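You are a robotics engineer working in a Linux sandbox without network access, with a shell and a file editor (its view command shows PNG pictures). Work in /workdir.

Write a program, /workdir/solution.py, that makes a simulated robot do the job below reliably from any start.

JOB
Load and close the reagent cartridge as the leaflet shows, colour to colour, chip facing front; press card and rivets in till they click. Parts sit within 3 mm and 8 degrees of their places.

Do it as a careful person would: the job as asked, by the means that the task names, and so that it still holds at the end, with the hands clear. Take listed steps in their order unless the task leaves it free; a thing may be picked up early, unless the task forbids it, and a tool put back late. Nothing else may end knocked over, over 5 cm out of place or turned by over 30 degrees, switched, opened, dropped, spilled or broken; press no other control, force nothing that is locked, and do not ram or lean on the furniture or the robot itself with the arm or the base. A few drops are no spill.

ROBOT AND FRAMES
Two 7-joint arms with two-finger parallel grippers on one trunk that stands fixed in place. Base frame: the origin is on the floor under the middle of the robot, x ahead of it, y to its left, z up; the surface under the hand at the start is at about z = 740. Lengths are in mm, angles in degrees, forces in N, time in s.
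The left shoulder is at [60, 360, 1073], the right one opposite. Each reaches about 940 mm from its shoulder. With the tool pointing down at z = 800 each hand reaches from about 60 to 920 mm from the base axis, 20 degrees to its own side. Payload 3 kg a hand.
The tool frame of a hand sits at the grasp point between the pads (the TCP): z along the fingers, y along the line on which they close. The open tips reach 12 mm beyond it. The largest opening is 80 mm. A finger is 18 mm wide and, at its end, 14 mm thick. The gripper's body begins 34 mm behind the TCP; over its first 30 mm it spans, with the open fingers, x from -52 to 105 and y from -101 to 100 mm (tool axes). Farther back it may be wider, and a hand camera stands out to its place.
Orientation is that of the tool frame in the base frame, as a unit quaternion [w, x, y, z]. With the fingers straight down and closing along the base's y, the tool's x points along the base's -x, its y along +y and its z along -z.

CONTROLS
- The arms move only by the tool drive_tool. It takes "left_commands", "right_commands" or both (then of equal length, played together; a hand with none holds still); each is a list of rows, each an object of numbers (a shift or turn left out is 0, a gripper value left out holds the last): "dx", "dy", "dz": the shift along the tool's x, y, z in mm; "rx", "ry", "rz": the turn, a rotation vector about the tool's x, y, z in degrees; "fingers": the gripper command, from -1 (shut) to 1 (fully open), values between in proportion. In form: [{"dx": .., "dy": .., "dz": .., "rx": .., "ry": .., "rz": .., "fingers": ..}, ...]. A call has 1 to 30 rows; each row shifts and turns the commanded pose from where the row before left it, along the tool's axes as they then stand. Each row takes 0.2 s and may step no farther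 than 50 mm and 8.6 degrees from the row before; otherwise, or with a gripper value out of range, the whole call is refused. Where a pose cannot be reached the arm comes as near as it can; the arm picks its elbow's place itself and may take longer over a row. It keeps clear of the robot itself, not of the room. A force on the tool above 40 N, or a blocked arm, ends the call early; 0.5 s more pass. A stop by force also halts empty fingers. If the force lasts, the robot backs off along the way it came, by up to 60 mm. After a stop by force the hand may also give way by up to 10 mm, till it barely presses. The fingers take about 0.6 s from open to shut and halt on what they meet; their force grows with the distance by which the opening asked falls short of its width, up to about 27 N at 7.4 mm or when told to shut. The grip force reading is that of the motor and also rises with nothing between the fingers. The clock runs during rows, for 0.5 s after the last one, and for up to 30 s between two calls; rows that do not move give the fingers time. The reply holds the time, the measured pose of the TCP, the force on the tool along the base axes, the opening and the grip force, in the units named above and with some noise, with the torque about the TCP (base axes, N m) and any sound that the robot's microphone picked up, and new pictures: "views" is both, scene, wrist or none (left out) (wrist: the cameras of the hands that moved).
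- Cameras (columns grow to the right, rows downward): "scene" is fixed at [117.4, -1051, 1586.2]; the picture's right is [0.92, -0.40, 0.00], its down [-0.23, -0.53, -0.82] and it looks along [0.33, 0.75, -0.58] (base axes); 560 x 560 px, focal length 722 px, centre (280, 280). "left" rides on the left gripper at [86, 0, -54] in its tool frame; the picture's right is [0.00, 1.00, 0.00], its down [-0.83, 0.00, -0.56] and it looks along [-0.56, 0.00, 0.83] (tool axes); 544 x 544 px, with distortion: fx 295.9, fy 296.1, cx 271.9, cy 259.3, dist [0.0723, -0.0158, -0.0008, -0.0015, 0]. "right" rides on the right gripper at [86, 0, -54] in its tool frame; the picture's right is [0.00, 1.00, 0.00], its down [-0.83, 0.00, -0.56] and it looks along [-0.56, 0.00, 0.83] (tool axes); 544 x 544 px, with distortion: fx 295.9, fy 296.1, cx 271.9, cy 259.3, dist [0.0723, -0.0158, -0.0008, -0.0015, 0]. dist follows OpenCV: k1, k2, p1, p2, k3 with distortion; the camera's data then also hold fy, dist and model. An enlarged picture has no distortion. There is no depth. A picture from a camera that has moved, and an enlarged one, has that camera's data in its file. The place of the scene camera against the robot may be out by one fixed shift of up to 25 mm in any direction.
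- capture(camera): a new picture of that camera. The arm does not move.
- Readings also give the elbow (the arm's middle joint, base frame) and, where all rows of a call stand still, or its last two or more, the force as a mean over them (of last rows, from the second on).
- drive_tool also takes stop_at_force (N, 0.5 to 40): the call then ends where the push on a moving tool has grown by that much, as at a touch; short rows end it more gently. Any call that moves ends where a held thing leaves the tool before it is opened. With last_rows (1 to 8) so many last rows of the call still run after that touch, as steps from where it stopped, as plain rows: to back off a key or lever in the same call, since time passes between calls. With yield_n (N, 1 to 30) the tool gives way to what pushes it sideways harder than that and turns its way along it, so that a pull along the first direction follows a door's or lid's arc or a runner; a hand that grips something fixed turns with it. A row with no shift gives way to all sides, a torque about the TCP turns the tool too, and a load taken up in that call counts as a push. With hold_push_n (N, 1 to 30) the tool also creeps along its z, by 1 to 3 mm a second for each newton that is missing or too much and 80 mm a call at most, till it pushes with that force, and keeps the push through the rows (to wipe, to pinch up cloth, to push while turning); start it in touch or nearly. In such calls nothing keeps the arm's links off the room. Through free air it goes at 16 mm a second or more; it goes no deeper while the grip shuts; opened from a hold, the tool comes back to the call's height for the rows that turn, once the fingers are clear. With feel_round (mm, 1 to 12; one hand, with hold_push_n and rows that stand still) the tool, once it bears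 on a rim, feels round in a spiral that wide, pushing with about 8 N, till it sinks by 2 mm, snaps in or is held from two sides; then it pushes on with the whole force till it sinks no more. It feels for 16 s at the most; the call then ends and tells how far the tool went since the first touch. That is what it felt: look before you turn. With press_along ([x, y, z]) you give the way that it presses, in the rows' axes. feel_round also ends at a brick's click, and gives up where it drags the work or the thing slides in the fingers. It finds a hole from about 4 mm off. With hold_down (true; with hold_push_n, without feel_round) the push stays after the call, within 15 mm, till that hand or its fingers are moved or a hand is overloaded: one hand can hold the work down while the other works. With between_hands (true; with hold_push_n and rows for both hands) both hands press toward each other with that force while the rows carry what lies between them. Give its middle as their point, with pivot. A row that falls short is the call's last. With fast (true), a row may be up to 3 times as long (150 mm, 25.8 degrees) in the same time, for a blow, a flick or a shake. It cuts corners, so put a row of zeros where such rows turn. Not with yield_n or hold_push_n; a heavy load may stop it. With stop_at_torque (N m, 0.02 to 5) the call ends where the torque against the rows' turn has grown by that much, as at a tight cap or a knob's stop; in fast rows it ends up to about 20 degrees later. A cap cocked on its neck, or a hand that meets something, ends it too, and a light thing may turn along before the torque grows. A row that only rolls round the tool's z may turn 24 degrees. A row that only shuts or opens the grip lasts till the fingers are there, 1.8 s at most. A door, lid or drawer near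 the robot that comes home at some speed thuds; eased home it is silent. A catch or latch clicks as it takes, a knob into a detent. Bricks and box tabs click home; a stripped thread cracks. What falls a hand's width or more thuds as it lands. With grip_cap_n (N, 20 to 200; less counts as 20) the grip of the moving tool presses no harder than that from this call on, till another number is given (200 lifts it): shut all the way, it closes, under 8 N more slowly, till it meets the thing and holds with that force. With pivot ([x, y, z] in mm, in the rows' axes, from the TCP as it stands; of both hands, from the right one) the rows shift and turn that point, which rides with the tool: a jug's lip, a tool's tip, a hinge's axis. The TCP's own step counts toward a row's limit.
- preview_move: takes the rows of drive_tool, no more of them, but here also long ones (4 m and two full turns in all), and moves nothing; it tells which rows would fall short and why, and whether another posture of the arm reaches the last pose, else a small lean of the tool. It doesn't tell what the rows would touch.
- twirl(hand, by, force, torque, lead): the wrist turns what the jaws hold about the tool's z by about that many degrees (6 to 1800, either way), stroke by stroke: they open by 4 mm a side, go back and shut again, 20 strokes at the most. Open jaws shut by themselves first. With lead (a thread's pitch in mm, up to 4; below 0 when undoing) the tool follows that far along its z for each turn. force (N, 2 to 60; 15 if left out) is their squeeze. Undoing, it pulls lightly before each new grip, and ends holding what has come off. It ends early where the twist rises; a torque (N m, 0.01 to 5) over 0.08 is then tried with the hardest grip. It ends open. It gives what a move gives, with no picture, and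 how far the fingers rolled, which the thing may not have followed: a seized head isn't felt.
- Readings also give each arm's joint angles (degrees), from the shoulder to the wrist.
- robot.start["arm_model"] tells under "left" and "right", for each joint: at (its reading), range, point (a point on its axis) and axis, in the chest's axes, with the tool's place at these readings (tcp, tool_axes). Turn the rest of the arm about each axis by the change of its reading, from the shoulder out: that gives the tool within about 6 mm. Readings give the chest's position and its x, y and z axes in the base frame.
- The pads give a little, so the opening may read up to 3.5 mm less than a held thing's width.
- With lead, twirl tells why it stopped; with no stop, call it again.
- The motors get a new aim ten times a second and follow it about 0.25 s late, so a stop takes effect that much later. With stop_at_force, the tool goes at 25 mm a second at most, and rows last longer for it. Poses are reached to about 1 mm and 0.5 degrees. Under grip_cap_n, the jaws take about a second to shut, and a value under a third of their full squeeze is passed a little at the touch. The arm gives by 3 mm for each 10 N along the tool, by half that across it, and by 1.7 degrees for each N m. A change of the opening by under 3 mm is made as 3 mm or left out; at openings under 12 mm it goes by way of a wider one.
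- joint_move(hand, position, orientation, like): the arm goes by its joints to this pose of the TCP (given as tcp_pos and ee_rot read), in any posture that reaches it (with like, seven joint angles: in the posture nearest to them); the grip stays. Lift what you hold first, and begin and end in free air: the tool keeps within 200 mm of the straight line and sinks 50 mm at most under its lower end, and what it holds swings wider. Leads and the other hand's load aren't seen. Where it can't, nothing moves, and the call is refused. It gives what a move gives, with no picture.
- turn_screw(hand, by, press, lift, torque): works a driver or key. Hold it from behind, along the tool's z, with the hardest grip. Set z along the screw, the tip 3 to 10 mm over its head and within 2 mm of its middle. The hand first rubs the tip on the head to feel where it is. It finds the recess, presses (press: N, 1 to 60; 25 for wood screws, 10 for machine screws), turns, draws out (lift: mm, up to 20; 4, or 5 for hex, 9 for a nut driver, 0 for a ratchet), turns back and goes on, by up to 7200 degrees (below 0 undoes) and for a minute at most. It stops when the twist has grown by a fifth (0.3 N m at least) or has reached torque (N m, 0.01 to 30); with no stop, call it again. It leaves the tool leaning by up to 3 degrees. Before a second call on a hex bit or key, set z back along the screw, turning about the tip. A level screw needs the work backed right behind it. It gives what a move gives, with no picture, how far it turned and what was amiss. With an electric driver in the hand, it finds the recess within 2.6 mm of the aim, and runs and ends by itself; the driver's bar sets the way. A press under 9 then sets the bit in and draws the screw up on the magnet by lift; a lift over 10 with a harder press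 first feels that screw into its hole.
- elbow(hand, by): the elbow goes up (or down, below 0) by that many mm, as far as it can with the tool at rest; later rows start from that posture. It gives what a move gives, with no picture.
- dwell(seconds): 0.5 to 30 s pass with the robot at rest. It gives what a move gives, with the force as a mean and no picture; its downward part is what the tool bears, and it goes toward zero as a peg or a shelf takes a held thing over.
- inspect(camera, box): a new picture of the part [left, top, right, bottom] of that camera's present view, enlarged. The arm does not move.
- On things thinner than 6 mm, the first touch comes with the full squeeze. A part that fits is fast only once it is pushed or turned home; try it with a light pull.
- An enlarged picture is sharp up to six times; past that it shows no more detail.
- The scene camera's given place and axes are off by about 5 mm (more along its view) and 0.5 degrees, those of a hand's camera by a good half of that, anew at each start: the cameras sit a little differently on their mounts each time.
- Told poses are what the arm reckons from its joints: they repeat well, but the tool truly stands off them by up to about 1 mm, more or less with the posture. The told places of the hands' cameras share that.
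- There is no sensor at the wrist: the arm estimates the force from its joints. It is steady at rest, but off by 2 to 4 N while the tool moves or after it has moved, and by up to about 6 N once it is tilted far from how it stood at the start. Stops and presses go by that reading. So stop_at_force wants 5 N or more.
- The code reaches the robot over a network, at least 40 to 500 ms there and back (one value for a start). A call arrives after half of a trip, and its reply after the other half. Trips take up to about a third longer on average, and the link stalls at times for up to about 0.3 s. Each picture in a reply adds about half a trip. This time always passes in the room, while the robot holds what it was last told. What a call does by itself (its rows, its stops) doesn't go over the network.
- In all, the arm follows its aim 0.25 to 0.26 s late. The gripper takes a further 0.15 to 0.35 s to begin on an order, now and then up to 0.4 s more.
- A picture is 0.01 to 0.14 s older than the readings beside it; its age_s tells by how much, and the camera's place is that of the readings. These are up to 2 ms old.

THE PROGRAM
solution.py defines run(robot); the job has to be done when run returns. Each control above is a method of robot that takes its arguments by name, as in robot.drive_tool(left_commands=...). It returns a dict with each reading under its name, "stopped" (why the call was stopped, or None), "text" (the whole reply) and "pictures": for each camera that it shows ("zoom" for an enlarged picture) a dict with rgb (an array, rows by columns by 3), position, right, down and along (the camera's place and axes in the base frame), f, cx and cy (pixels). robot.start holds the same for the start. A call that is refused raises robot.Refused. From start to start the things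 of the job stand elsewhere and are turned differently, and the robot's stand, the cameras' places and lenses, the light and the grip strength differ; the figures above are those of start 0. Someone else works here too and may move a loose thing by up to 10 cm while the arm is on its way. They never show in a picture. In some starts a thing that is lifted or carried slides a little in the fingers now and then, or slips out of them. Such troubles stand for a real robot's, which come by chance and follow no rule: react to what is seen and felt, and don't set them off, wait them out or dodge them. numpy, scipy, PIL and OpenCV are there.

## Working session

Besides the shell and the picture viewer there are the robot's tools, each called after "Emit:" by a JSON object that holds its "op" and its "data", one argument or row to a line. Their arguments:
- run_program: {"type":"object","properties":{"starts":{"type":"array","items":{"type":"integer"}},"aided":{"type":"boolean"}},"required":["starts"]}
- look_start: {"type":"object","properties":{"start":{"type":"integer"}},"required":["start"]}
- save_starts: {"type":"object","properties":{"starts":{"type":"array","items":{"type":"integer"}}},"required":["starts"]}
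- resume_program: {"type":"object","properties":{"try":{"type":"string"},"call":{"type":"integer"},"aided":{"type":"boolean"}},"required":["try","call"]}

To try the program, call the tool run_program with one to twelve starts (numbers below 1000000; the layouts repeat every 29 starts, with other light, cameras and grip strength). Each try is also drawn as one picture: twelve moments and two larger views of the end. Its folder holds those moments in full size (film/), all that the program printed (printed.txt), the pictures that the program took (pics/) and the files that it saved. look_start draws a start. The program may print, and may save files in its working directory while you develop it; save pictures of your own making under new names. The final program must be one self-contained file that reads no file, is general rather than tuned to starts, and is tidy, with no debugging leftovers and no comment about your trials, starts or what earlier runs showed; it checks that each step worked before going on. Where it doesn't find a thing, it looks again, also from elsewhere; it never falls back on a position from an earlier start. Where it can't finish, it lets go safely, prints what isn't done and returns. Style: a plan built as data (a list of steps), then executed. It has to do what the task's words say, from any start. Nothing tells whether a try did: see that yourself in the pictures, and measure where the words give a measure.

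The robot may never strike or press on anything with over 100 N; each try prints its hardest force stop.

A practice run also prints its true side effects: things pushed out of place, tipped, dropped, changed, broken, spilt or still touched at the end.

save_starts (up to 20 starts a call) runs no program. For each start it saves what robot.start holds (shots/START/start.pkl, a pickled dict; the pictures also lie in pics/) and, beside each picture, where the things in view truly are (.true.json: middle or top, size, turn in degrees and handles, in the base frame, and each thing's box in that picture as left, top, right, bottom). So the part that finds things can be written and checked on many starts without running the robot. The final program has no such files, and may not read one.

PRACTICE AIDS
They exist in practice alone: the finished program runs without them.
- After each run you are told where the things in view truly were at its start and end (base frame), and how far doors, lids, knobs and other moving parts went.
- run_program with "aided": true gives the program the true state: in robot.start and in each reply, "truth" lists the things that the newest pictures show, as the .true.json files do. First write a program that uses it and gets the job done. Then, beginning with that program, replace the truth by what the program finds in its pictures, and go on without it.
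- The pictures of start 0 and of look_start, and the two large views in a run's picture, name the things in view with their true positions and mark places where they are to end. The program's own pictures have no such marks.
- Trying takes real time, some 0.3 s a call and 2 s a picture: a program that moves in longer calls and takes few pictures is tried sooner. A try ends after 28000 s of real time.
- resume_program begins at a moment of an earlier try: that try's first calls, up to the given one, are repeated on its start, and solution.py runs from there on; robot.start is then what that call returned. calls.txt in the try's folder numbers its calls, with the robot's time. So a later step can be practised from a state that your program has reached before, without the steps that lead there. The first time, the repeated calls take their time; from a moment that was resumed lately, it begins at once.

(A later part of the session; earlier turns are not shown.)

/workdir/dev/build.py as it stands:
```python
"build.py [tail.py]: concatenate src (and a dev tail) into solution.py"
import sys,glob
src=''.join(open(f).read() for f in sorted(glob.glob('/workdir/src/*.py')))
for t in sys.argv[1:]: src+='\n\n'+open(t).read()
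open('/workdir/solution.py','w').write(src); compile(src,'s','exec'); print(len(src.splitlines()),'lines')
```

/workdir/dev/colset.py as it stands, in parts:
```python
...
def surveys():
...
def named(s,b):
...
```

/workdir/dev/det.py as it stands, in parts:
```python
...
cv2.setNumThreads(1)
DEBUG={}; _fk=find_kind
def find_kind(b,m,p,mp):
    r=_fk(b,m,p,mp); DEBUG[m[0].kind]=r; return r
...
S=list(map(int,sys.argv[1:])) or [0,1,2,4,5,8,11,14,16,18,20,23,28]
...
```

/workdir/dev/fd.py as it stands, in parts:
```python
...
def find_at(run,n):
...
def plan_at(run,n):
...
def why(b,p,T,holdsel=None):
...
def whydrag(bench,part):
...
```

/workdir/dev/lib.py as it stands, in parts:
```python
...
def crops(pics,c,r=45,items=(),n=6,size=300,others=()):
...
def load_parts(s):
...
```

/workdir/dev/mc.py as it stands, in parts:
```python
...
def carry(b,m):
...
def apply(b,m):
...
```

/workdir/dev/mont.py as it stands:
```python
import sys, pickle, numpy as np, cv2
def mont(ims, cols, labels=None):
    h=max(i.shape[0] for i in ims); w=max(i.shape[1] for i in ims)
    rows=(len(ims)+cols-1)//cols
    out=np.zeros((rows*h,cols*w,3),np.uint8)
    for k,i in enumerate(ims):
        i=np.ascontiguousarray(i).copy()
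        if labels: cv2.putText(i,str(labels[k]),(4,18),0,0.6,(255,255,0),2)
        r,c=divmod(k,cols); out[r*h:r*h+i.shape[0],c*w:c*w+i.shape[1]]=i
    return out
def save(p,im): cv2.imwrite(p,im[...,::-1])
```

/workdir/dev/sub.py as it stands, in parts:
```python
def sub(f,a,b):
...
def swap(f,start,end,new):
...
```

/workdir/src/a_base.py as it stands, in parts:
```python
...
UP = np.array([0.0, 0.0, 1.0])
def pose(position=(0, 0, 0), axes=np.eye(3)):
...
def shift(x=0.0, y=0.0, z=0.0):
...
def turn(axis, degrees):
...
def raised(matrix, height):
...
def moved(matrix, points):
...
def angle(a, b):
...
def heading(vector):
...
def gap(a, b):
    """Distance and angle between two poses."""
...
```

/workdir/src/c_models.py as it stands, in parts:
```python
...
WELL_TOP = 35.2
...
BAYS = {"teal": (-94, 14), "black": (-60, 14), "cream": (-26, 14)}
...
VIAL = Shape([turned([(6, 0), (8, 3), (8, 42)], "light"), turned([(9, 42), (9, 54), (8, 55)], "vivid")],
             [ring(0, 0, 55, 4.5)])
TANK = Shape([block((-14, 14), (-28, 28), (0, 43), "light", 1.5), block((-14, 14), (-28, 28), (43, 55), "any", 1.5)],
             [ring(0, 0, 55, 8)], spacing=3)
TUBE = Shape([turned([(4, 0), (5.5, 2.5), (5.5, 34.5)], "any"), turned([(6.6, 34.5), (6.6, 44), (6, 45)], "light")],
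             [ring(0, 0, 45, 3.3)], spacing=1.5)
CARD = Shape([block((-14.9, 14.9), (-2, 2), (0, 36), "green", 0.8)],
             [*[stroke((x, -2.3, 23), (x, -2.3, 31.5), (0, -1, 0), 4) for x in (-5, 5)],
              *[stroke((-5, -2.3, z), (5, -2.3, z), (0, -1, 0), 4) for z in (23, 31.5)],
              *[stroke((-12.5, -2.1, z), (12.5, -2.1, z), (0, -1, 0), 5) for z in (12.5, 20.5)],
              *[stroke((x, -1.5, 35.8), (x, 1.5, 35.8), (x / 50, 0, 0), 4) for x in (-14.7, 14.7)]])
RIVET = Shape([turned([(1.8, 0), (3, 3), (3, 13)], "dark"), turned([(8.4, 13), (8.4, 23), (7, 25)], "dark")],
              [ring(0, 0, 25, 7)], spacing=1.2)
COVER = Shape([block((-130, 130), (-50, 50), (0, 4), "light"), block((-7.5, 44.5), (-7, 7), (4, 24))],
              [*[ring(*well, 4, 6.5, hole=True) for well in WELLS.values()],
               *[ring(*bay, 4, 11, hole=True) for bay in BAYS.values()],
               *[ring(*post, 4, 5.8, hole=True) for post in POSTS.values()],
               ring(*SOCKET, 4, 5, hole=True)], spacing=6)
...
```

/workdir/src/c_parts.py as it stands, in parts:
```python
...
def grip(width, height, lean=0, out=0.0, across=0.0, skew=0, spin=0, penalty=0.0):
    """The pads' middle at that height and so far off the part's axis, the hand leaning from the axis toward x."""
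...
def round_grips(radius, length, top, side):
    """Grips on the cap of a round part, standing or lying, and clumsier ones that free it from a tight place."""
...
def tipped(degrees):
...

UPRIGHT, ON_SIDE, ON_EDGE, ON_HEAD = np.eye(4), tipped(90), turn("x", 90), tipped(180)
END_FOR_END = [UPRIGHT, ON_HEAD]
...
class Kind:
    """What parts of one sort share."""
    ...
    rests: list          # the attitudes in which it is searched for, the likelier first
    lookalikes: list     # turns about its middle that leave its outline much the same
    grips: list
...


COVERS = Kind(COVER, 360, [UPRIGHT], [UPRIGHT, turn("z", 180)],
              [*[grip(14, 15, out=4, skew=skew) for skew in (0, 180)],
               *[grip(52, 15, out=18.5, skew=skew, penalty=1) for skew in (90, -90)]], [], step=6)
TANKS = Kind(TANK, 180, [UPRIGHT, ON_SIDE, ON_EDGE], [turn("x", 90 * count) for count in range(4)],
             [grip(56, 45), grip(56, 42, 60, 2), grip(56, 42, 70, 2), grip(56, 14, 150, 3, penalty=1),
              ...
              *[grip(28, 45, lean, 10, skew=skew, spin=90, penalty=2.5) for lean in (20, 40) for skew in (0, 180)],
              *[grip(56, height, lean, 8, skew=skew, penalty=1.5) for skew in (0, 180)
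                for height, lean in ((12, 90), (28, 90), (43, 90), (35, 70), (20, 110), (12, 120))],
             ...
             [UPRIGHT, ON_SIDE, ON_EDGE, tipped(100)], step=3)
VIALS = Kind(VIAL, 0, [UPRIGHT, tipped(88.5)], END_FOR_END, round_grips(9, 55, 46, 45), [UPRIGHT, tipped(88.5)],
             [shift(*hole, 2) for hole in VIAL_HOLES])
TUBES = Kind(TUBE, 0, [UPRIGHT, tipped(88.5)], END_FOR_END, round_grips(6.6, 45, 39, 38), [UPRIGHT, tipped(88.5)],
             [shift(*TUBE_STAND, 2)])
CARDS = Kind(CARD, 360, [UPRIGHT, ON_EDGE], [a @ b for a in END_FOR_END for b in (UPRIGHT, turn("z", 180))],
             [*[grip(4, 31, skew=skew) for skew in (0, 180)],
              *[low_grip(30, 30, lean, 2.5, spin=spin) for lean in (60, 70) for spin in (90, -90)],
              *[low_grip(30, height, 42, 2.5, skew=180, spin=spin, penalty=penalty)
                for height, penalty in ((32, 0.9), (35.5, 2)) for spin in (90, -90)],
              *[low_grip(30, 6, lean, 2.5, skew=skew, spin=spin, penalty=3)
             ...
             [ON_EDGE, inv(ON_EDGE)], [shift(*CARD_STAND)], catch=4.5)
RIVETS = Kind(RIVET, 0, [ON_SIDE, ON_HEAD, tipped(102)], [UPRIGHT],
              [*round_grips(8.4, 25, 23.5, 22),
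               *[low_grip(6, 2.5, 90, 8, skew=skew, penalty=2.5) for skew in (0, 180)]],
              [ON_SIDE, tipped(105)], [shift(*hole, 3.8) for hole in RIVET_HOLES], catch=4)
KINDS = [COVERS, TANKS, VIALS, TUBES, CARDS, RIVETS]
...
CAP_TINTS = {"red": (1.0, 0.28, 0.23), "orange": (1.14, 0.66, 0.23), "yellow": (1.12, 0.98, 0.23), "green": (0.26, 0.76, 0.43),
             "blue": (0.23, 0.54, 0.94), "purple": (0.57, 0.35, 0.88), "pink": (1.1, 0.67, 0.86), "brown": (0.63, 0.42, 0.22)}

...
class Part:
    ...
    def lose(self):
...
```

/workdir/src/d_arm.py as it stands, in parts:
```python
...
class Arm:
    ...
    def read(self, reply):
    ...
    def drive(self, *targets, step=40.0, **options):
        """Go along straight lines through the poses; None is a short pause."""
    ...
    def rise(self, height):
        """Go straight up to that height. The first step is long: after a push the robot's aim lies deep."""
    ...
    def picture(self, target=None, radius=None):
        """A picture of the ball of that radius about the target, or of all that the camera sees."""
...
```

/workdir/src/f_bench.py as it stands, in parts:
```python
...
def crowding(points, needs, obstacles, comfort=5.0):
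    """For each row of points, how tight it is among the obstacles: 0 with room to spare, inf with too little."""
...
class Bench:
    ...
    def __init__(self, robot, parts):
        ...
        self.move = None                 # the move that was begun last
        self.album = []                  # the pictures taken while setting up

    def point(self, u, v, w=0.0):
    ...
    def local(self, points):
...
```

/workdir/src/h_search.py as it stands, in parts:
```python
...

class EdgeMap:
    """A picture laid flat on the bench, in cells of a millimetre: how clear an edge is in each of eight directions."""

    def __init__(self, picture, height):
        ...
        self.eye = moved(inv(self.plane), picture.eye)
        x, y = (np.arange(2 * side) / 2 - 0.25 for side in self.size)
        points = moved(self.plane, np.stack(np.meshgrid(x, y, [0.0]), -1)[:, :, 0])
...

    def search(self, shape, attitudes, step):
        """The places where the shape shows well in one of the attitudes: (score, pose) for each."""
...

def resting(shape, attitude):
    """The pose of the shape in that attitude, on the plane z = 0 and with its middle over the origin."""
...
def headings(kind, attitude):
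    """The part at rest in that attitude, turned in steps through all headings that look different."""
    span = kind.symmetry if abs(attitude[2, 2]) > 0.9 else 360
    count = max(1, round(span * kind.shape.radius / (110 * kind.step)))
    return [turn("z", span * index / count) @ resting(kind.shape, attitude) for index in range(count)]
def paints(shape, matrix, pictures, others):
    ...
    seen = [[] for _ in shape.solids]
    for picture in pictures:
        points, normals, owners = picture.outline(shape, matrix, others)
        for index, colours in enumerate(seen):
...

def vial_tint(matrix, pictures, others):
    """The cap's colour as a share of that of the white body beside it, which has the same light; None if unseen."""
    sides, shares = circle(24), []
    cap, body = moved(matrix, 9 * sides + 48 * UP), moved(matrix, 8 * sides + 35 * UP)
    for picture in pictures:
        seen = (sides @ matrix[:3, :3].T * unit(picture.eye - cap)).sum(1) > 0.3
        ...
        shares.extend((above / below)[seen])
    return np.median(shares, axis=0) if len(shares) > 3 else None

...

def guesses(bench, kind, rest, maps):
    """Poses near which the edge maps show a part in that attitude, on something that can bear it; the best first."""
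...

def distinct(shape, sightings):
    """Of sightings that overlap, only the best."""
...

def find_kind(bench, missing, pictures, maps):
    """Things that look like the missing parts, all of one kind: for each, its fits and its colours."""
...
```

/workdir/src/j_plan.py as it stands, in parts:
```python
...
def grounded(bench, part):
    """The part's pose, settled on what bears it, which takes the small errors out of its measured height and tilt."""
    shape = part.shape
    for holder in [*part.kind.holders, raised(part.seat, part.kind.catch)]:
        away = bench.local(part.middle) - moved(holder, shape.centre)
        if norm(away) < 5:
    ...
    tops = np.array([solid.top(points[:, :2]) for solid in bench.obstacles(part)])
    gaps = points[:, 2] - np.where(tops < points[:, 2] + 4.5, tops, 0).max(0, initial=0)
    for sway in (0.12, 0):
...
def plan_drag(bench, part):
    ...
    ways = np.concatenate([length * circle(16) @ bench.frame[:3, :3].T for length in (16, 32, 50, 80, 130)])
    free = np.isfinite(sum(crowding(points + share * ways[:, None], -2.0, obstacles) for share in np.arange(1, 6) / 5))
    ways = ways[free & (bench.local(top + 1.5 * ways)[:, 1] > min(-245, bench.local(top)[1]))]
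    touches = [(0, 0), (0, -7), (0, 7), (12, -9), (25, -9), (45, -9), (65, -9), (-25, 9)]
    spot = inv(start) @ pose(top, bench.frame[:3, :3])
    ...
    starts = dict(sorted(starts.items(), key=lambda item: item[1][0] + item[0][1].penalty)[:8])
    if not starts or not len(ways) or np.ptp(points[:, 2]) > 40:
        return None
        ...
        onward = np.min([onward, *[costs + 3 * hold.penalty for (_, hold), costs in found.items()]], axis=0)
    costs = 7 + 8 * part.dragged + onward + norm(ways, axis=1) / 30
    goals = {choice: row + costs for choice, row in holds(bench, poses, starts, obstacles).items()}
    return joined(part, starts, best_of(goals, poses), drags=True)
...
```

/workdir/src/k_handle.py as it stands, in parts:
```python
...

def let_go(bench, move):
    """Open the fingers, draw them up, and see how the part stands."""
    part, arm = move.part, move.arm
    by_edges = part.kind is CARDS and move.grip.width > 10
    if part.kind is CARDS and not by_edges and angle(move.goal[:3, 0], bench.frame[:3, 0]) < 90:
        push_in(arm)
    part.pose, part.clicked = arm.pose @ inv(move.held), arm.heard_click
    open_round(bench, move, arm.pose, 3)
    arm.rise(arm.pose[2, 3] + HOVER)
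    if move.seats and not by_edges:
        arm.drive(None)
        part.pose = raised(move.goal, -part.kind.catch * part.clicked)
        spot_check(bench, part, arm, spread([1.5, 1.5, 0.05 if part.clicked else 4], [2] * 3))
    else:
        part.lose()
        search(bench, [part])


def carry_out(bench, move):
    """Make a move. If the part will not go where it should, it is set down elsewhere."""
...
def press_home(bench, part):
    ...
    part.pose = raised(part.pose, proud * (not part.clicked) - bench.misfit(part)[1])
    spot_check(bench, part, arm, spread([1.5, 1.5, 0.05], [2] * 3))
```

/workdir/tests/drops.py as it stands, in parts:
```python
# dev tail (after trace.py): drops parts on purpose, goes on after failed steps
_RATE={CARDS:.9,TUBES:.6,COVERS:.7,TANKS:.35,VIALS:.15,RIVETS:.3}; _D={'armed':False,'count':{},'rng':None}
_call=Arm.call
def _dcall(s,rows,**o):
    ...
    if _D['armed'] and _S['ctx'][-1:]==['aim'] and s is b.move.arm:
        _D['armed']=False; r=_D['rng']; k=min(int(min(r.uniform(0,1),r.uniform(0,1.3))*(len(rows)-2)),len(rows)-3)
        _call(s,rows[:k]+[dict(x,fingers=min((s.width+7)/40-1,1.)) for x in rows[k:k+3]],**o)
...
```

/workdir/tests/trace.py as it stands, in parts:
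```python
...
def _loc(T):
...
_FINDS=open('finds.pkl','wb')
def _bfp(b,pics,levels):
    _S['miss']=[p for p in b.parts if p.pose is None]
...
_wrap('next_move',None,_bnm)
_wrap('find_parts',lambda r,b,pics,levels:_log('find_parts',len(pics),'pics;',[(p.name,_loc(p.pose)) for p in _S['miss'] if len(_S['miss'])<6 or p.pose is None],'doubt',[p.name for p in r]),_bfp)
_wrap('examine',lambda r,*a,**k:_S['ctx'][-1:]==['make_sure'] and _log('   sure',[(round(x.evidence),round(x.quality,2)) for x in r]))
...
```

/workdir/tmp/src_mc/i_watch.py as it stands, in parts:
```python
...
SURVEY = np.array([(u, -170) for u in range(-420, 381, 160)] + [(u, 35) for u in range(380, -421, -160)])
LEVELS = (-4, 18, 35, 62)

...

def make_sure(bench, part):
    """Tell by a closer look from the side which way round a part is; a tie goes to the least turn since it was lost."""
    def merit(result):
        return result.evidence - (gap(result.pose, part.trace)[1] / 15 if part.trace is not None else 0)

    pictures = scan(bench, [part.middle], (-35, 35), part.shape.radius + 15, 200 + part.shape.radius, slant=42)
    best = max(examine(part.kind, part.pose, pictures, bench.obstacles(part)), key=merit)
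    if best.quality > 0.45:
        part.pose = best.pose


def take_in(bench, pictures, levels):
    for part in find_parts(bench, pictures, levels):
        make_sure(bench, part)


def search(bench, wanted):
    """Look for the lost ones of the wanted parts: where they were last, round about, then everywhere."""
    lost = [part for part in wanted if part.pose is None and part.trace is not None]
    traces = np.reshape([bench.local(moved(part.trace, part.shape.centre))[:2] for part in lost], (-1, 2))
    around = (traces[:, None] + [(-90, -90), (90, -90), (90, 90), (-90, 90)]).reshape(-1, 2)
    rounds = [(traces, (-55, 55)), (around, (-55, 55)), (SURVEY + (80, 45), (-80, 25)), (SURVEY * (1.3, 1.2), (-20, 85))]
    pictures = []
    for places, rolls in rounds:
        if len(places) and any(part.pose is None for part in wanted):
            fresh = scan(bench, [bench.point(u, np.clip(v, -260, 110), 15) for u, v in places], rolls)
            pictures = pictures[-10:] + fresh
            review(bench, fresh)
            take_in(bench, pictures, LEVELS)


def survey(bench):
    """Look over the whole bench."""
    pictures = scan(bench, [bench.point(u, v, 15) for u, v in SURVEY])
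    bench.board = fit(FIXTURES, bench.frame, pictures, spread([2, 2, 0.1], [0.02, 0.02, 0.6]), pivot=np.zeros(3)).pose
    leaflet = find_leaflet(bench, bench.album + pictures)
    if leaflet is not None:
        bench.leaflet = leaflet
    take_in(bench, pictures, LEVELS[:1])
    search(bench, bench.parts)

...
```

```bash
cd /workdir && export OMP_NUM_THREADS=1 OPENBLAS_NUM_THREADS=1; rm -rf tmp/src_028; cp -r src tmp/src_028; cat > tmp/e.py <<'E'
exec(open('/workdir/dev/sub.py').read())
swap('h_search.py','class EdgeMap:','        x, y = (np.arange(2 * side)','''def footprint(picture, height):
    """The corner and the size of the level patch at that height which the picture covers."""
    rays = np.c_[(np.array([[0, 0], [0, 1], [1, 0], [1, 1]]) * picture.size - picture.middle) / picture.f, np.ones(4)]
    rays = rays @ picture.camera[:3, :3].T
    rays[:, 2] = np.minimum(rays[:, 2], -0.55 * norm(rays, axis=1))
    level = turn("z", heading(picture.camera[:3, 0]))
    corners = moved(inv(level), picture.eye + rays * (height - picture.eye[2]) / rays[:, 2:])
    return level @ pose(corners.min(0)), np.ptp(corners, axis=0)[:2].astype(int)


class EdgeMap:
    """A picture laid on a level patch, in cells of a millimetre: how clear an edge is in each of eight directions."""

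    def __init__(self, picture, plane, size):
        self.picture, self.plane, self.size = picture, plane, size
        self.eye = moved(inv(plane), picture.eye)
''')
swap('h_search.py','    def search(self, shape','def resting(','''
def peaks(maps, shape, attitudes, step):
    """The places where maps of one patch together show the shape in one of the attitudes: (score, pose), best first."""
    layers = [np.array([cv2.dilate(layer, np.ones((step - 1, step - 1))) for layer in edges.layers]) for edges in maps]
    xs, ys = (np.arange(0, side, step) for side in maps[0].size)
    best, which = np.zeros((len(ys), len(xs)), "f4"), np.zeros((len(ys), len(xs)), int)
    for top, left in itertools.product(range(0, len(ys), 40), range(0, len(xs), 40)):
        tile = rows, columns = slice(top, top + 40), slice(left, left + 40)
        if any(edges.shown[::step, ::step][tile].any() for edges in maps):
            scores = sum(np.array([edges.scores(own, shape, attitude, xs[columns], ys[rows]) for attitude in attitudes], "f4")
                         for edges, own in zip(maps, layers)) / len(maps)
            best[tile], which[tile] = scores.max(0), scores.argmax(0)
    places = np.argwhere((best >= cv2.dilate(best, np.ones((7, 7)))) & (best > 0.36))
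    return best_first((float(best[row, column]), maps[0].plane @ shift(xs[column], ys[row]) @ attitudes[which[row, column]])
                      for row, column in places)


def best_first(scored):
    return sorted(scored, key=lambda pair: -pair[0])


''')
sub('h_search.py','''    span = kind.symmetry if abs(attitude[2, 2]) > 0.9 else 360
''','''    lean = norm(attitude[:2, 2])
    span = 360 * lean if not kind.symmetry else 360 if lean > 0.01 else kind.symmetry
''')
swap('h_search.py','def guesses(','def distinct(','''def holed_guesses(bench, missing):
    """The poses in which the parts may stand in a rack, or part way in their seats."""
    return ([bench.board @ holder for holder in missing[0].kind.holders]
            + [raised(bench.frame @ part.seat, height)
               for part in missing if part.trace is not None for height in (0, 6, 14, 28)])


def resting_guesses(bench, kind, rest, maps):
    """Poses near which an edge map shows a part in that attitude, on something that can bear it; the best first."""
    shape, solids = kind.shape, bench.obstacles()
    attitudes, found = headings(kind, rest), []
    for edges in maps:
        eye, level = edges.picture.eye, edges.plane[2, 3]
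        for score, guess in peaks([edges], shape, attitudes, kind.step)[:20]:
            middle = moved(guess, shape.centre)
            step = bench.floor(middle, solids) - level
            if abs(step) < 10 and painted_right(shape, paints(shape, guess, [edges.picture], [])):
                found.append((score, pose((eye - middle) * step / (eye[2] - middle[2])) @ guess))
    return [guess for _, guess in best_first(found) if overlap(shape, guess, solids) <= 0.3]


def leaning_guesses(bench, part, pictures):
    """Poses about where the part was lost, at any height and lean, on which the pictures agree; the best first."""
    kind, shape, solids = part.kind, part.shape, bench.obstacles()
    side = 120 * kind.step if kind is not COVERS else 480
    corner = moved(part.trace, shape.centre)[:2] - side / 2
    maps = [EdgeMap(picture, shift(*corner, bench.frame[2, 3] + WELL_TOP), (side, side)) for picture in pictures]
    attitudes = np.array([attitude for lean in kind.leans for attitude in headings(kind, lean)])
    found = [peak for height in range(-6, 67, 3 * kind.step)
             for peak in peaks(maps, shape, raised(attitudes, height - WELL_TOP), kind.step)[:25]]
    return (guess for _, guess in best_first(found) if painted_right(shape, paints(shape, guess, pictures, solids)))


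''')
swap('h_search.py','def find_kind(',None,'''def sight(bench, missing, pictures, batches):
    """Try batches of guesses till enough things look like the missing parts: for each, its fits and its colours."""
    kind, furniture, loose, sightings = missing[0].kind, bench.furniture(), bench.loose(), []
    shape = kind.shape
    for batch in batches:
        tried = []
        for guess in batch:
            others = loose + [solid for fits, _ in sightings if fits[0].quality > 0.66 for solid in shape.at(fits[0].pose)]
            if overlap(shape, guess, others) > 0.3 or any(np.all(np.less(gap(guess, other), (4, 20))) for other in tried):
                continue
            tried.append(guess)
            fits = examine(kind, guess, pictures, furniture + others, least=0.35)
            best = fits[0]
            if best.quality > 0.5 and best.shown.sum() > 0.6 and (best.shown > 0.15).sum() > 1:
                colours = paints(shape, best.pose, pictures, furniture + others)
                if painted_right(shape, colours) and overlap(shape, best.pose, loose) < 0.2:
                    sightings = distinct(shape, sightings + [(fits, colours)])
            if len(tried) >= 10 + 5 * len(missing):
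                break
        if sum(fits[0].quality > 0.66 for fits, _ in sightings) >= len(missing):
            break
    return sightings


def identify(bench, missing, pictures, batches):
    """Give the missing parts, all of one kind, the poses of what is sighted; tells which of them are in doubt."""
    sightings = sight(bench, missing, pictures, batches)
    costs, doubtful = np.zeros((len(missing), len(sightings))), []
    for column, (fits, colours) in enumerate(sightings):
        tint = cap_tint(missing[0].shape, fits[0].pose, pictures, bench.obstacles()) if missing[0].colour else None
        for row, part in enumerate(missing):
            mismatch = colour_gap(part, colours[1], tint) if part.colour else 0
            if mismatch < 7 and fits[0].quality - 0.03 * mismatch > 0.5:
                costs[row, column] = mismatch ** 2 / 4 - 30 * fits[0].quality
    for row, column in zip(*linear_sum_assignment(costs)):
        if costs[row, column] < 0:
            best, *rivals = sightings[column][0]
            missing[row].pose = best.pose
            if best.quality < 0.6 or rivals and best.evidence - rivals[0].evidence < 25:
                doubtful.append(missing[row])
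    return doubtful


def find_parts(bench, pictures, levels=(-4,)):
    """Search the pictures for the parts whose place is not known, at rest on those heights; tells which are in doubt."""
    maps = [EdgeMap(picture, *footprint(picture, bench.frame[2, 3] + level)) for picture in pictures for level in levels]
    doubtful = []
    for kind in KINDS:
        missing = [part for part in bench.parts if part.kind is kind and part.pose is None]
        if missing:
            batches = (resting_guesses(bench, kind, rest, maps) for rest in kind.rests)
            doubtful += identify(bench, missing, pictures, itertools.chain([holed_guesses(bench, missing)], batches))
    return doubtful
''')
swap('h_search.py','def vial_tint(','    for picture in pictures:\n        seen = (sides','''def cap_tint(shape, matrix, pictures, others):
    """The cap's colour as a share of that of the white body beside it, which has the same light; None if unseen."""
    sides, shares = circle(24 if shape is VIAL else 4), []
    girth = sides * shape.solids[0].high
    cap, body = moved(matrix, girth + sides + 48 * UP), moved(matrix, girth + 35 * UP)
''')
sub('h_search.py','if len(shares) > 3 else None','if len(shares) >= len(sides) / 6 else None')
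sub('c_parts.py','''    lookalikes: list ''','''    leans: list          # the attitudes in which it may come to lean or stick after a fall
    lookalikes: list ''')
sub('c_parts.py','''UPRIGHT, ON_SIDE, ON_EDGE, ON_HEAD =''','''def sweep(axis, *span):
    return [turn(axis, degrees) for degrees in range(*span)]


UPRIGHT, ON_SIDE, ON_EDGE, ON_HEAD =''')
sub('c_parts.py','COVERS = Kind(COVER, 360, [UPRIGHT], ','COVERS = Kind(COVER, 360, [UPRIGHT], sweep("x", -48, 49, 8) + sweep("y", -16, 17, 4), ')
sub('c_parts.py','TANKS = Kind(TANK, 180, [UPRIGHT, ON_SIDE, ON_EDGE], [turn("x", 90 * count) for count in range(4)],','TANKS = Kind(TANK, 180, [UPRIGHT, ON_SIDE, ON_EDGE], sweep("x", 0, 91, 13) + sweep("y", 12, 91, 13), sweep("x", 0, 360, 90),')
sub('c_parts.py','''VIALS = Kind(VIAL, 0, [UPRIGHT, tipped(88.5)], END_FOR_END, round_grips(9, 55, 46, 45), [UPRIGHT, tipped(88.5)],
             ''','''VIALS = Kind(VIAL, 0, [UPRIGHT, tipped(88.5)], sweep("y", 0, 181, 12), END_FOR_END, round_grips(9, 55, 46, 45),
             [UPRIGHT, tipped(88.5)], ''')
sub('c_parts.py','''TUBES = Kind(TUBE, 0, [UPRIGHT, tipped(88.5)], END_FOR_END, round_grips(6.6, 45, 39, 38), [UPRIGHT, tipped(88.5)],
             ''','''TUBES = Kind(TUBE, 0, [UPRIGHT, tipped(88.5)], sweep("y", 0, 181, 12), END_FOR_END, round_grips(6.6, 45, 39, 38),
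             [UPRIGHT, tipped(88.5)], ''')
sub('c_parts.py','CARDS = Kind(CARD, 360, [UPRIGHT, ON_EDGE], ','''CARDS = Kind(CARD, 360, [UPRIGHT, ON_EDGE],
             sweep("y", 15, 90, 15) + [lean @ edge for lean in sweep("x", 0, 91, 15) for edge in (UPRIGHT, ON_SIDE)],
             ''')
sub('c_parts.py','RIVETS = Kind(RIVET, 0, [ON_SIDE, ON_HEAD, tipped(102)], ','RIVETS = Kind(RIVET, 0, [ON_SIDE, ON_HEAD, tipped(102)], sweep("y", 0, 181, 18), ')
sub('c_parts.py','''"brown": (0.63, 0.42, 0.22)}''','''"brown": (0.63, 0.42, 0.22),
             "teal": (0.2, 0.7, 0.7), "black": (0.25, 0.25, 0.25), "cream": (1, 1, 0.9)}''')
swap('i_watch.py','def make_sure(','def survey(','''def make_sure(bench, part):
    """Tell by a closer look whether a part is there and which way round; a tie goes to the least turn since it was lost."""
    def merit(result):
        return result.evidence - (gap(result.pose, part.trace)[1] / 15 if part.trace is not None else 0)

    pictures = scan(bench, [part.middle], (-35, 35), part.shape.radius + 15, 200 + part.shape.radius, slant=42)
    best = max(examine(part.kind, part.pose, pictures, bench.obstacles(part)), key=merit)
    if best.shown.sum() > 0.5:
        part.pose = best.pose if best.quality > 0.5 else None


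def sweep_over(bench, places, rolls):
    """Look at the places (bench axes) for all parts that are lost."""
    fresh = scan(bench, [bench.point(u, np.clip(v, -260, 110), 15) for u, v in places], rolls)
    bench.album = bench.album[-10:] + fresh
    review(bench, fresh)
    for part in find_parts(bench, bench.album, LEVELS):
        make_sure(bench, part)


def look_closely(bench, part):
    """Look from all sides at where a part was lost, for it may lean on something or stick in it."""
    pictures = scan(bench, [bench.point(*last_seen(bench, part), WELL_TOP)], (-130, -45, 45, 130), 90 + part.shape.radius)
    if len(pictures) > 1 and identify(bench, [part], pictures, [leaning_guesses(bench, part, pictures)]):
        make_sure(bench, part)


def last_seen(bench, part):
    return bench.local(moved(part.trace, part.shape.centre))[:2]


def search(bench, wanted):
    """Look for the lost ones of the wanted parts: where they were last, round about, then everywhere."""
    bench.album = []
    for part in wanted:
        for places in (np.zeros((1, 2)), AROUND):
            if part.pose is None and part.trace is not None:
                sweep_over(bench, last_seen(bench, part) + places, (-55, 55))
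        if part.pose is None and part.trace is not None:
            look_closely(bench, part)
    for places, rolls in ((SURVEY + (80, 45), (-80, 25)), (SURVEY * (1.3, 1.2), (-20, 85))):
        if any(part.pose is None for part in wanted):
            sweep_over(bench, places, rolls)


''')
sub('i_watch.py','LEVELS = (','AROUND = np.array([(-90, -90), (90, -90), (90, 90), (-90, 90)])\nLEVELS = (')
sub('i_watch.py','''    take_in(bench, pictures, LEVELS[:1])
''','''    for part in find_parts(bench, pictures):
        make_sure(bench, part)
''')
sub('f_bench.py','# the pictures taken while setting up','# the pictures of the present search')
E
python3 tmp/e.py; sed -n 5,11p src/b_shapes.py; grep -n album src/*.py | cut -c1-140; cat > tmp/r.py <<'E'
exec(open('/workdir/dev/colset.py').read())
D={}
for tag,s,b,pics in surveys():
    for name,p in named(s,b):
        if fit(p.shape,p.pose,[q for q in pics if q.shows(p.middle)],spread([1]*3,[1]*3),b.obstacles(p),slack=.6).quality<.5: continue
        t=cap_tint(p.shape,p.pose,pics,b.obstacles(*[q for q in b.parts if q.kind is p.kind])); D.setdefault(name,[]).append(t if t is not None else np.full(3,np.nan))
for k,v in D.items():
    v=np.array(v); m=np.nanmedian(v,0); print(k,len(v),np.isnan(v[:,0]).sum(),m,np.sort(norm(v-(m if k in BAYS else CAP_TINTS[k]),axis=1))[-4:]/.05)
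E
python3 tmp/r.py
```

```text
def circle(count):
    turns = np.linspace(0, 2 * np.pi, count, endpoint=False)
    return np.c_[np.cos(turns), np.sin(turns), np.zeros(count)]


FACINGS = np.r_[circle(16), [UP, -UP]]

src/f_bench.py:76:        self.album = []                  # the pictures of the present search
src/g_setup.py:142:    bench.album = pictures
src/i_watch.py:44:    bench.album = bench.album[-10:] + fresh
src/i_watch.py:46:    for part in find_parts(bench, bench.album, LEVELS):
src/i_watch.py:63:    bench.album = []
src/i_watch.py:79:    leaflet = find_leaflet(bench, bench.album + pictures)
[113.57 -81.47  17.98] [155.91 -56.61   8.13] 88.64408420392839
inside [(array([245., -76.,  10.]), np.float64(-0.3)), (array([ -0., -72.,  -4.]), np.float64(0.0)), (array([  -1., -142.,    2.]), np.float64(0.5))]
[0 0 0 0 0 0 0 0 0 0 0 0 0 0 0 0 0 0 0 0 0 0 0 0 0 0 0 0 0 0 0 0]
tips 146
teal 45 2 [0.23 0.71 0.73] [9.66 9.73  nan  nan]
black 45 0 [0.17 0.18 0.18] [10.75 10.76 11.99 15.58]
cream 45 0 [1.08 1.04 0.97] [1.95 1.97 2.   2.18]
red 45 0 [0.98 0.26 0.19] [1.85 1.98 2.25 2.35]
orange 45 0 [1.15 0.66 0.21] [2.97 3.07 3.19 4.5 ]
yellow 44 0 [1.14 0.98 0.2 ] [3.08 3.1  3.15 3.34]
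green 45 0 [0.23 0.76 0.41] [1.47 1.5  1.5  2.08]
blue 45 0 [0.21 0.53 0.93] [1.61 1.7  1.96 2.2 ]
purple 45 0 [0.54 0.32 0.86] [1.76 1.8  1.82 1.82]
pink 45 0 [1.11 0.63 0.84] [2.52 2.53 2.57 2.67]
brown 43 0 [0.6 0.4 0.2] [1.56 1.7  1.87 1.97]
```

```bash
cd /workdir && export OMP_NUM_THREADS=1 OPENBLAS_NUM_THREADS=1; sed -i '$d' dev/fd.py; tail -1 dev/fd.py | cut -c1-60; cat > tmp/e.py <<'E'
exec(open('/workdir/dev/sub.py').read())
swap('h_search.py','def cap_tint(','    for picture in pictures:\n        seen = (sides','''def vial_tint(matrix, pictures, others):
    """The cap's colour as a share of that of the white body beside it, which has the same light; None if unseen."""
    sides, shares = circle(24), []
    cap, body = moved(matrix, 9 * sides + 48 * UP), moved(matrix, 8 * sides + 35 * UP)
''')
sub('h_search.py','if len(shares) >= len(sides) / 6 else None','if len(shares) > 3 else None')
sub('h_search.py','cap_tint(missing[0].shape, fits[0].pose, pictures, bench.obstacles()) if missing[0].colour else None','vial_tint(fits[0].pose, pictures, bench.obstacles()) if missing[0].kind is VIALS else None')
sub('c_parts.py',''',
             "teal": (0.2, 0.7, 0.7), "black": (0.25, 0.25, 0.25), "cream": (1, 1, 0.9)}''','}')
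sub('/workdir/dev/det.py','''DEBUG={}; _fk=find_kind
def find_kind(''','''DEBUG={}; _fk=sight
def sight(''')
E
python3 tmp/e.py; cat >> dev/fd.py <<'E'
def odd(run,n,name,trace=None,k=4):
    "leaning search on recorded pictures"
    b,pics,e=find_at(run,n); p=[p for p in b.parts if p.name==name][0]; p.pose=None
    if trace is not None: p.trace=pose(b.point(*trace))
    c=b.point(*last_seen(b,p),35); pics=sorted([q for q in pics if q.shows(c)],key=lambda q:norm(q.project(c)[0]/q.size-.5))[:k]
    t=time.time(); G=list(itertools.islice(leaning_guesses(b,p,pics),200)); t1=time.time(); S=sight(b,[p],pics,[G]); identify(b,[p],pics,[[s[0][0].pose for s in S]])
    tr=[b.local(x[1]).round() for T in e['truth'][-3:] for x in T[1] if name.split()[-1] in x[0] and (not p.colour or p.colour in x[0])][:1]
    print(run,n,name,len(pics),'%d+%ds'%(t1-t,time.time()-t1),[(round(s[0][0].quality,2),b.local(moved(s[0][0].pose,p.shape.centre)).round().tolist(),round(angle(s[0][0].pose[:3,2],UP))) for s in S[:3]],'->',p.pose is not None and b.local(p.middle).round(),'true',tr)
    return np.hstack(crops(pics,p.middle if p.pose is not None else b.point(*tr[0]) if tr else c,p.shape.radius+15,[(p.shape,p.pose)] if p.pose is not None else [],n=3,size=200,others=b.obstacles(p)))
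E
cat > tmp/q.py <<'E'
exec(open('/workdir/dev/lib.py').read())
R=[odd('028_start37',122,'black tank'),odd('028_start37',916,'chip card',(-250,-90,0)),odd('028_start19',515,'chip card'),odd('028_start37',1314,'cover')]
cv2.imwrite('tmp/a.png',np.vstack([np.hstack(R[:2]),np.hstack(R[2:])])[...,::-1])
E
time python3 tmp/q.py
```

```text
    print('tips',len(holds(bench, start[None], list(itertool
028_start37 122 black tank 4 33+0s [(0.81, [-60.0, 14.0, 45.0], 45)] -> [-60.  14.  45.] true [array([-59.,  15.,  45.])]
028_start37 916 chip card 4 39+0s [(0.79, [-267.0, -92.0, 21.0], 23)] -> [-267.  -92.   21.] true [array([-267.,  -92.,   22.])]
028_start19 515 chip card 2 19+0s [(0.75, [-265.0, -95.0, 21.0], 26)] -> [-265.  -95.   21.] true [array([-266.,  -96.,   22.])]
028_start37 1314 cover 4 47+1s [(0.87, [38.0, -158.0, 27.0], 11)] -> [  38. -158.   26.] true [array([  38., -158.,   26.])]
real	2m24.162s
user	2m23.961s
sys	0m0.195s
```

View /workdir/tmp/a.png

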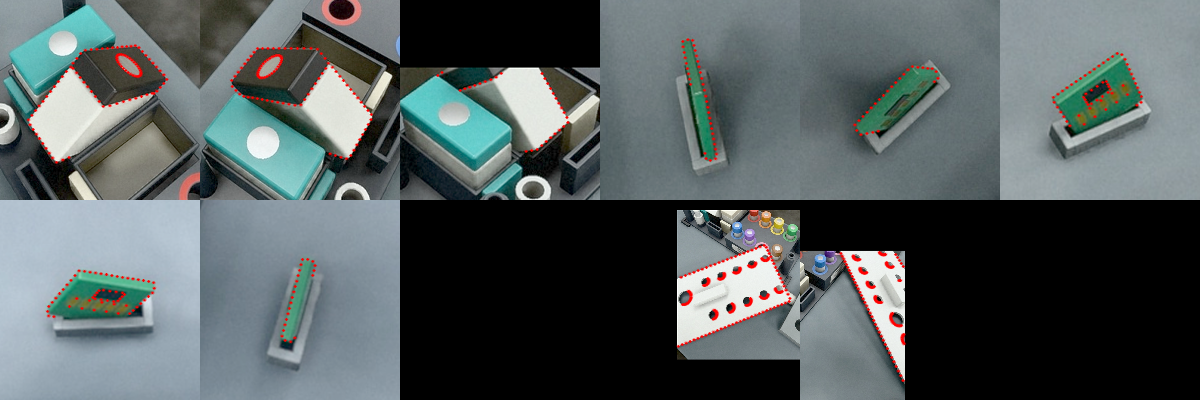

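```bash
cd /workdir && export OMP_NUM_THREADS=1 OPENBLAS_NUM_THREADS=1; cat > tmp/e.py <<'E'
exec(open('/workdir/dev/sub.py').read())
sub('c_parts.py','''              *[grip(56, height, lean, 8, skew=skew, penalty=1.5)''','''              *[grip(28, height, lean, 21, skew=skew, spin=90, penalty=3)
                for height, lean in ((48, 25), (48, 45), (48, 65), (7, 120), (7, 145)) for skew in (0, 180)],
              *[grip(56, height, lean, 8, skew=skew, penalty=1.5)''')
sub('c_parts.py','''             [*[grip(4, 31, skew=skew) for skew in (0, 180)],
''','''             [*[grip(4, 31, lean, lean / 5, skew=skew, penalty=abs(lean) / 20) for lean in (0, 35, -35) for skew in (0, 180)],
''')
sub('j_plan.py','''    gaps = points[:, 2] - np.where(''','''    if (tops.max(0) > points[:, 2] + 4.5).mean() > 0.02:
        return part.pose
    gaps = points[:, 2] - np.where(''')
sub('j_plan.py','''    """The part's pose, settled on what bears it, which takes the small errors out of its measured height and tilt."""''',
'''    """The part's pose, settled on what bears it, which takes the small errors out of its measured height and tilt.

    One that sticks in a hole is left as it was measured.
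    """''')
swap('j_plan.py','    free = np.isfinite(sum(crowding(points + share','    touches = [','''    swept = np.concatenate([points + share * ways[:, None] for share in np.arange(1, 6) / 5], axis=1)
    stuck, bumps = (np.isinf(crowding(swept, -2.0, solids)) for solids in (bench.furniture(), bench.loose(part)))
    costs = 7 + 8 * part.dragged + norm(ways, axis=1) * (1 / 30 + 0.4 * bumps + 1.5 * stuck)
    sound = (costs < costs.min() + 30) & (bench.local(top + 1.5 * ways)[:, 1] > min(-245, bench.local(top)[1]))
    ways, costs = ways[sound], costs[sound]
''')
sub('j_plan.py',' or np.ptp(points[:, 2]) > 40:',':')
sub('j_plan.py','''    costs = 7 + 8 * part.dragged + onward + norm(ways, axis=1) / 30
    goals = {choice: row + costs for''','''    goals = {choice: row + costs + onward for''')
swap('k_handle.py','def let_go(','def carry_out(','''def let_go(bench, move):
    """Open the fingers, draw them up, and see how the part stands. A card that has had a fall is looked at first."""
    part, arm = move.part, move.arm
    in_doubt = part.kind is CARDS and (part.mishaps or move.grip.width > 10 or move.goal[:3, 0] @ bench.frame[:3, 0] < 0)
    if part.kind is CARDS and not in_doubt:
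        push_in(arm)
    part.pose, part.clicked = arm.pose @ inv(move.held), arm.heard_click
    open_round(bench, move, arm.pose, 3)
    arm.rise(arm.pose[2, 3] + HOVER)
    if move.seats and not in_doubt:
        arm.drive(None)
        part.pose = raised(move.goal, -part.kind.catch * part.clicked)
        spot_check(bench, part, arm, spread([1.5, 1.5, 0.05 if part.clicked else 4], [2] * 3))
    else:
        part.lose()
        search(bench, [part])


''')
sub('k_handle.py','''    spot_check(bench, part, arm, spread([1.5, 1.5, 0.05], [2] * 3))
''','''    spot_check(bench, part, arm, spread([1.5, 1.5, 0.05], [2] * 3))
    if not arm.heard_click:
        part.trace = part.pose
        make_sure(bench, part)
''')
E
python3 tmp/e.py; cat >> dev/fd.py <<'E'
def play(b,p,n=7):
    g={}; exec(open('/workdir/dev/mc.py').read().split("def land")[0].split('cv2.setNumThreads(1)')[1],globals()); out=[]
    for _ in range(n):
        try: mm=next_move(b,[p]); mm.drags or carry(b,mm)
        except Trouble as e: out.append(str(e)[:9]); break
        out.append(('d%s'%b.local(moved(mm.goal,p.shape.centre))[:2].round() if mm.drags else 'S' if mm.seats else 'h' if mm.part is p else 'o')+'%d'%mm.cost); apply(b,mm)
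        if b.is_seated(p): break
    return ' '.join(out)
E
cat > tmp/q.py <<'E'
exec(open('/workdir/dev/lib.py').read())
b,ps=plan_at('028_start37',800); print(play(b,ps[0]))
for s in (0,8,11):
  for t in (45,20,-30):
    b,P=load_parts(s); b.parts[0].pose=b.frame@b.parts[0].seat; p=b.parts[1]; p.pose=b.frame@shift(-60,14,45)@turn('x',t)@shift(z=-27.5); print(s,t,play(b,p),end=' | ')
  for q in b.parts[:11]: q.pose=b.frame@q.seat
  p=b.parts[11]; p.pose=b.frame@shift(-265,-95,21)@turn('y',25)@shift(z=-18); print('card',play(b,p),end=' | ')
  p.pose=b.frame@shift(-42,-38,44)@turn('y',35)@shift(z=-18); print('card',play(b,p),end=' | ')
  for q in b.parts[:13]: q.pose=b.frame@q.seat
  p=b.parts[13]; p.pose=b.frame@shift(0,-85,33)@turn('x',40)@shift(z=-2); print('cover',play(b,p),end=' | '); p.pose=b.frame@p.seat
  p=b.parts[17]; p.pose=b.frame@shift(148,-8)@turn('z',39)@resting(RIVET,ON_SIDE); print('rivet',play(b,p))
E
time python3 tmp/q.py
```

```text
d[118. -77.]27 d[ 130. -107.]17 h6 S0
0 45 h7 S0 | 0 20 S1 | 0 -30 h7 S0 | card S0 | card S3 | cover S2 | rivet no grip f
8 45 h7 S0 | 8 20 S1 | 8 -30 S2 | card S0 | card S9 S0 | cover d[-80. -91.]17 d[-160.  -91.]21 d[-175.  -98.]26 d[-186. -109.]34 d[-197.  -98.]42 d[-186. -109.]50 d[-197.  -98.]58 | rivet no grip f
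11 45 h7 S0 | 11 20 S1 | 11 -30 S3 | card S0 | card S2 | cover d[-15. -85.]10 d[-31. -85.]18 d[-46. -91.]26 d[ -57. -102.]33 d[ -68. -113.]41 d[ -57. -102.]49 d[ -68. -113.]57 | rivet no grip f
real	0m24.269s
user	0m23.765s
sys	0m0.241s
```

```bash
cd /workdir; export OMP_NUM_THREADS=1 OPENBLAS_NUM_THREADS=1; cat > tmp/q.py <<'E'
exec(open('/workdir/dev/lib.py').read())
for s in (8,11):
  b,P=load_parts(s)
  for q in b.parts[:13]: q.pose=b.frame@q.seat
  p=b.parts[13]; p.pose=b.frame@shift(0,-85,33)@turn('x',40)@shift(z=-2); why(b,p,p.pose); p.pose=b.frame@p.seat
  p=b.parts[17]; p.pose=b.frame@shift(148,-8)@turn('z',39)@resting(RIVET,ON_SIDE); whydrag(b,p)
E
python3 tmp/q.py; sed -n '/^def plan_drag/,/^def next_move/p' src/j_plan.py
```

```text
g2 29.5@[ 0 -72 -4] [([59, 99, -24, 6, -8, 83, -109], (inf)), ([-28, 35, 9, 149, -11, -33, -189], (inf))]; g3 16.7@[ 0 -72 -4] [([59, 99, -24, 6, -8, 82, 71], (inf)), ([-41, 37, 24, 149, -2, -33, -22], (inf))]
[142.66 -11.73  16.45] [157.72  -0.14   8.53] 90.0169725431367
inside [(array([  0., -72.,  -4.]), np.float64(0.0)), (array([ 0.,  0., 63.]), np.float64(3.0)), (array([0., 0., 2.]), np.float64(3.1))]
[1 1 1 1 1 0 0 0 0 0 0 0 0 1 1 1 1 1 1 1 1 0 0 0 0 0 0 0 0 0 0 0]
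tips 0
g2 29.4@[ 0 -72 -4] [([60, 45, -36, 137, -2, -29, -140], (inf)), ([69, 55, -29, 93, -38, 17, -87], (0.2))]; g3 16.6@[ 0 -72 -4] [([60, 45, -36, 137, -2, -29, 40], (inf)), ([69, 55, -29, 93, -38, 17, 93], (0.4))]
[142.66 -11.73  16.39] [157.72  -0.13   8.46] 89.9999262074015
inside [(array([  0., -72.,  -4.]), np.float64(0.0)), (array([ 0.,  0., 63.]), np.float64(3.0)), (array([0., 0., 2.]), np.float64(3.1))]
[1 1 1 1 1 0 0 0 0 0 0 0 0 1 1 1 1 1 1 1 1 0 0 0 0 0 0 0 0 0 0 0]
tips 0
def plan_drag(bench, part):
    """A move that draws a lying part out of a tight or far place, with the shut fingertips on its top."""
    start, obstacles = grounded(bench, part), bench.obstacles(part)
    points = moved(start, part.shape.skin)
    top = points[points[:, 2] > points[:, 2].max() - 1].mean(0)
    ways = np.concatenate([length * circle(16) @ bench.frame[:3, :3].T for length in (16, 32, 50, 80, 130)])
    swept = np.concatenate([points + share * ways[:, None] for share in np.arange(1, 6) / 5], axis=1)
    stuck, bumps = (np.isinf(crowding(swept, -2.0, solids)) for solids in (bench.furniture(), bench.loose(part)))
    costs = 7 + 8 * part.dragged + norm(ways, axis=1) * (1 / 30 + 0.4 * bumps + 1.5 * stuck)
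    sound = (costs < costs.min() + 30) & (bench.local(top + 1.5 * ways)[:, 1] > min(-245, bench.local(top)[1]))
    ways, costs = ways[sound], costs[sound]
    touches = [(0, 0), (0, -7), (0, 7), (12, -9), (25, -9), (45, -9), (65, -9), (-25, 9)]
    spot = inv(start) @ pose(top, bench.frame[:3, :3])
    tips = [Grip(spot @ turn("z", yaw) @ turn("y", lean) @ FINGERS_DOWN @ shift(-x, -y, -12), 0, norm([lean / 2, x, y]) / 10)
            for lean, x in touches for y in (0, -10, 10) for yaw in np.arange(0, 360, 22.5)]
    starts = best_of(holds(bench, start[None], list(itertools.product(bench.hands, tips)), obstacles), start[None])
    starts = dict(sorted(starts.items(), key=lambda item: item[1][0] + item[0][1].penalty)[:8])
    if not starts or not len(ways):
        return None
    poses = np.array([pose(way) @ start for way in ways])
    onward = 12 + norm(poses[:, :3, 3] - (500, 0, TABLE_HEIGHT), axis=1) / 20 - norm(top - (500, 0, TABLE_HEIGHT)) / 20
    for spin in inv(start) @ alike(part.kind, start)[:2]:
        found = holds(bench, poses @ spin, all_choices(bench, part), obstacles)
        onward = np.min([onward, *[costs + 3 * hold.penalty for (_, hold), costs in found.items()]], axis=0)
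    goals = {choice: row + costs + onward for choice, row in holds(bench, poses, starts, obstacles).items()}
    return joined(part, starts, best_of(goals, poses), drags=True)


def next_move(bench, parts):
```

```bash
cd /workdir && export OMP_NUM_THREADS=1 OPENBLAS_NUM_THREADS=1; cat > tmp/e.py <<'E'
exec(open('/workdir/dev/sub.py').read())
sub('j_plan.py','(0, 7), (12, -9), (25, -9)','(0, 7), (15, 5), (25, -9)')
sub('j_plan.py','draws a lying part out of','draws a part out of')
sub('/workdir/tests/trace.py',"def _bfp(b,pics,levels):","def _bfp(b,pics,levels=(-4,)):")
sub('/workdir/tests/trace.py',"_wrap('find_parts',lambda r,b,pics,levels:","_wrap('leaning_guesses',None,lambda b,p,pics:_bfp(b,pics)); _wrap('look_closely',lambda r,b,p:_log('CLOSELY',p.name,_loc(p.pose)))\n_wrap('find_parts',lambda r,b,pics,levels=0:")
sub('/workdir/tests/drops.py',"k=min(int(min(r.uniform(0,1),r.uniform(0,1.3))*(len(rows)-2)),len(rows)-3)","k=min(int(r.uniform(.45,.95)*(len(rows)-2)),len(rows)-3)")
sub('/workdir/tests/drops.py',"TANKS:.35,VIALS:.15,RIVETS:.3","TANKS:.4,VIALS:.25,RIVETS:.35")
sub('/workdir/tests/drops.py',"_BAD=[]","_BAD=[]\ndef print(*a,_p=print,**k):\n    if k or not str(a[0]).startswith(('Done','Trying')): _p(*a,**k)")
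E
python3 tmp/e.py; cat > tmp/q.py <<'E'
exec(open('/workdir/dev/lib.py').read())
for s in (8,11):
  b,P=load_parts(s)
  for q in b.parts[:14]: q.pose=b.frame@q.seat
  p=b.parts[17]; p.pose=b.frame@shift(148,-8)@turn('z',39)@resting(RIVET,ON_SIDE); print(play(b,p))
E
python3 tmp/q.py; timeout 500 python3 dev/det.py | cut -c1-150;  python3 dev/build.py tests/trace.py tests/drops.py
```

```text
d[268.  42.]12 S1
d[268.  42.]14 S2
0 (20s) 
1 (23s) amb back right rivet; riv? [-424. -220.    1.] t96 q0.53; extra 1 0.83|[(0.51, [-312.0, -212.0, 27.0])]
2 (25s) amb chip card
4 (23s) 
5 (21s) 
8 (20s) amb chip card; amb back right rivet; riv? [-189. -229.    2.] t102 q0.56; extra 1 0.68|[(0.56, [-52.0, -210.0, 16.0])]
11 (20s) extra 1 0.79|[(0.58, [-220.0, -209.0, 22.0]), (0.55, [-281.0, -209.0, 22.0])]
14 (27s) extra 1 0.78|[(0.51, [-289.0, -209.0, 19.0])]
16 (29s) amb chip card
18 (15s) 
20 (15s) 
23 (15s) 
28 (19s) 
2244 lines
```

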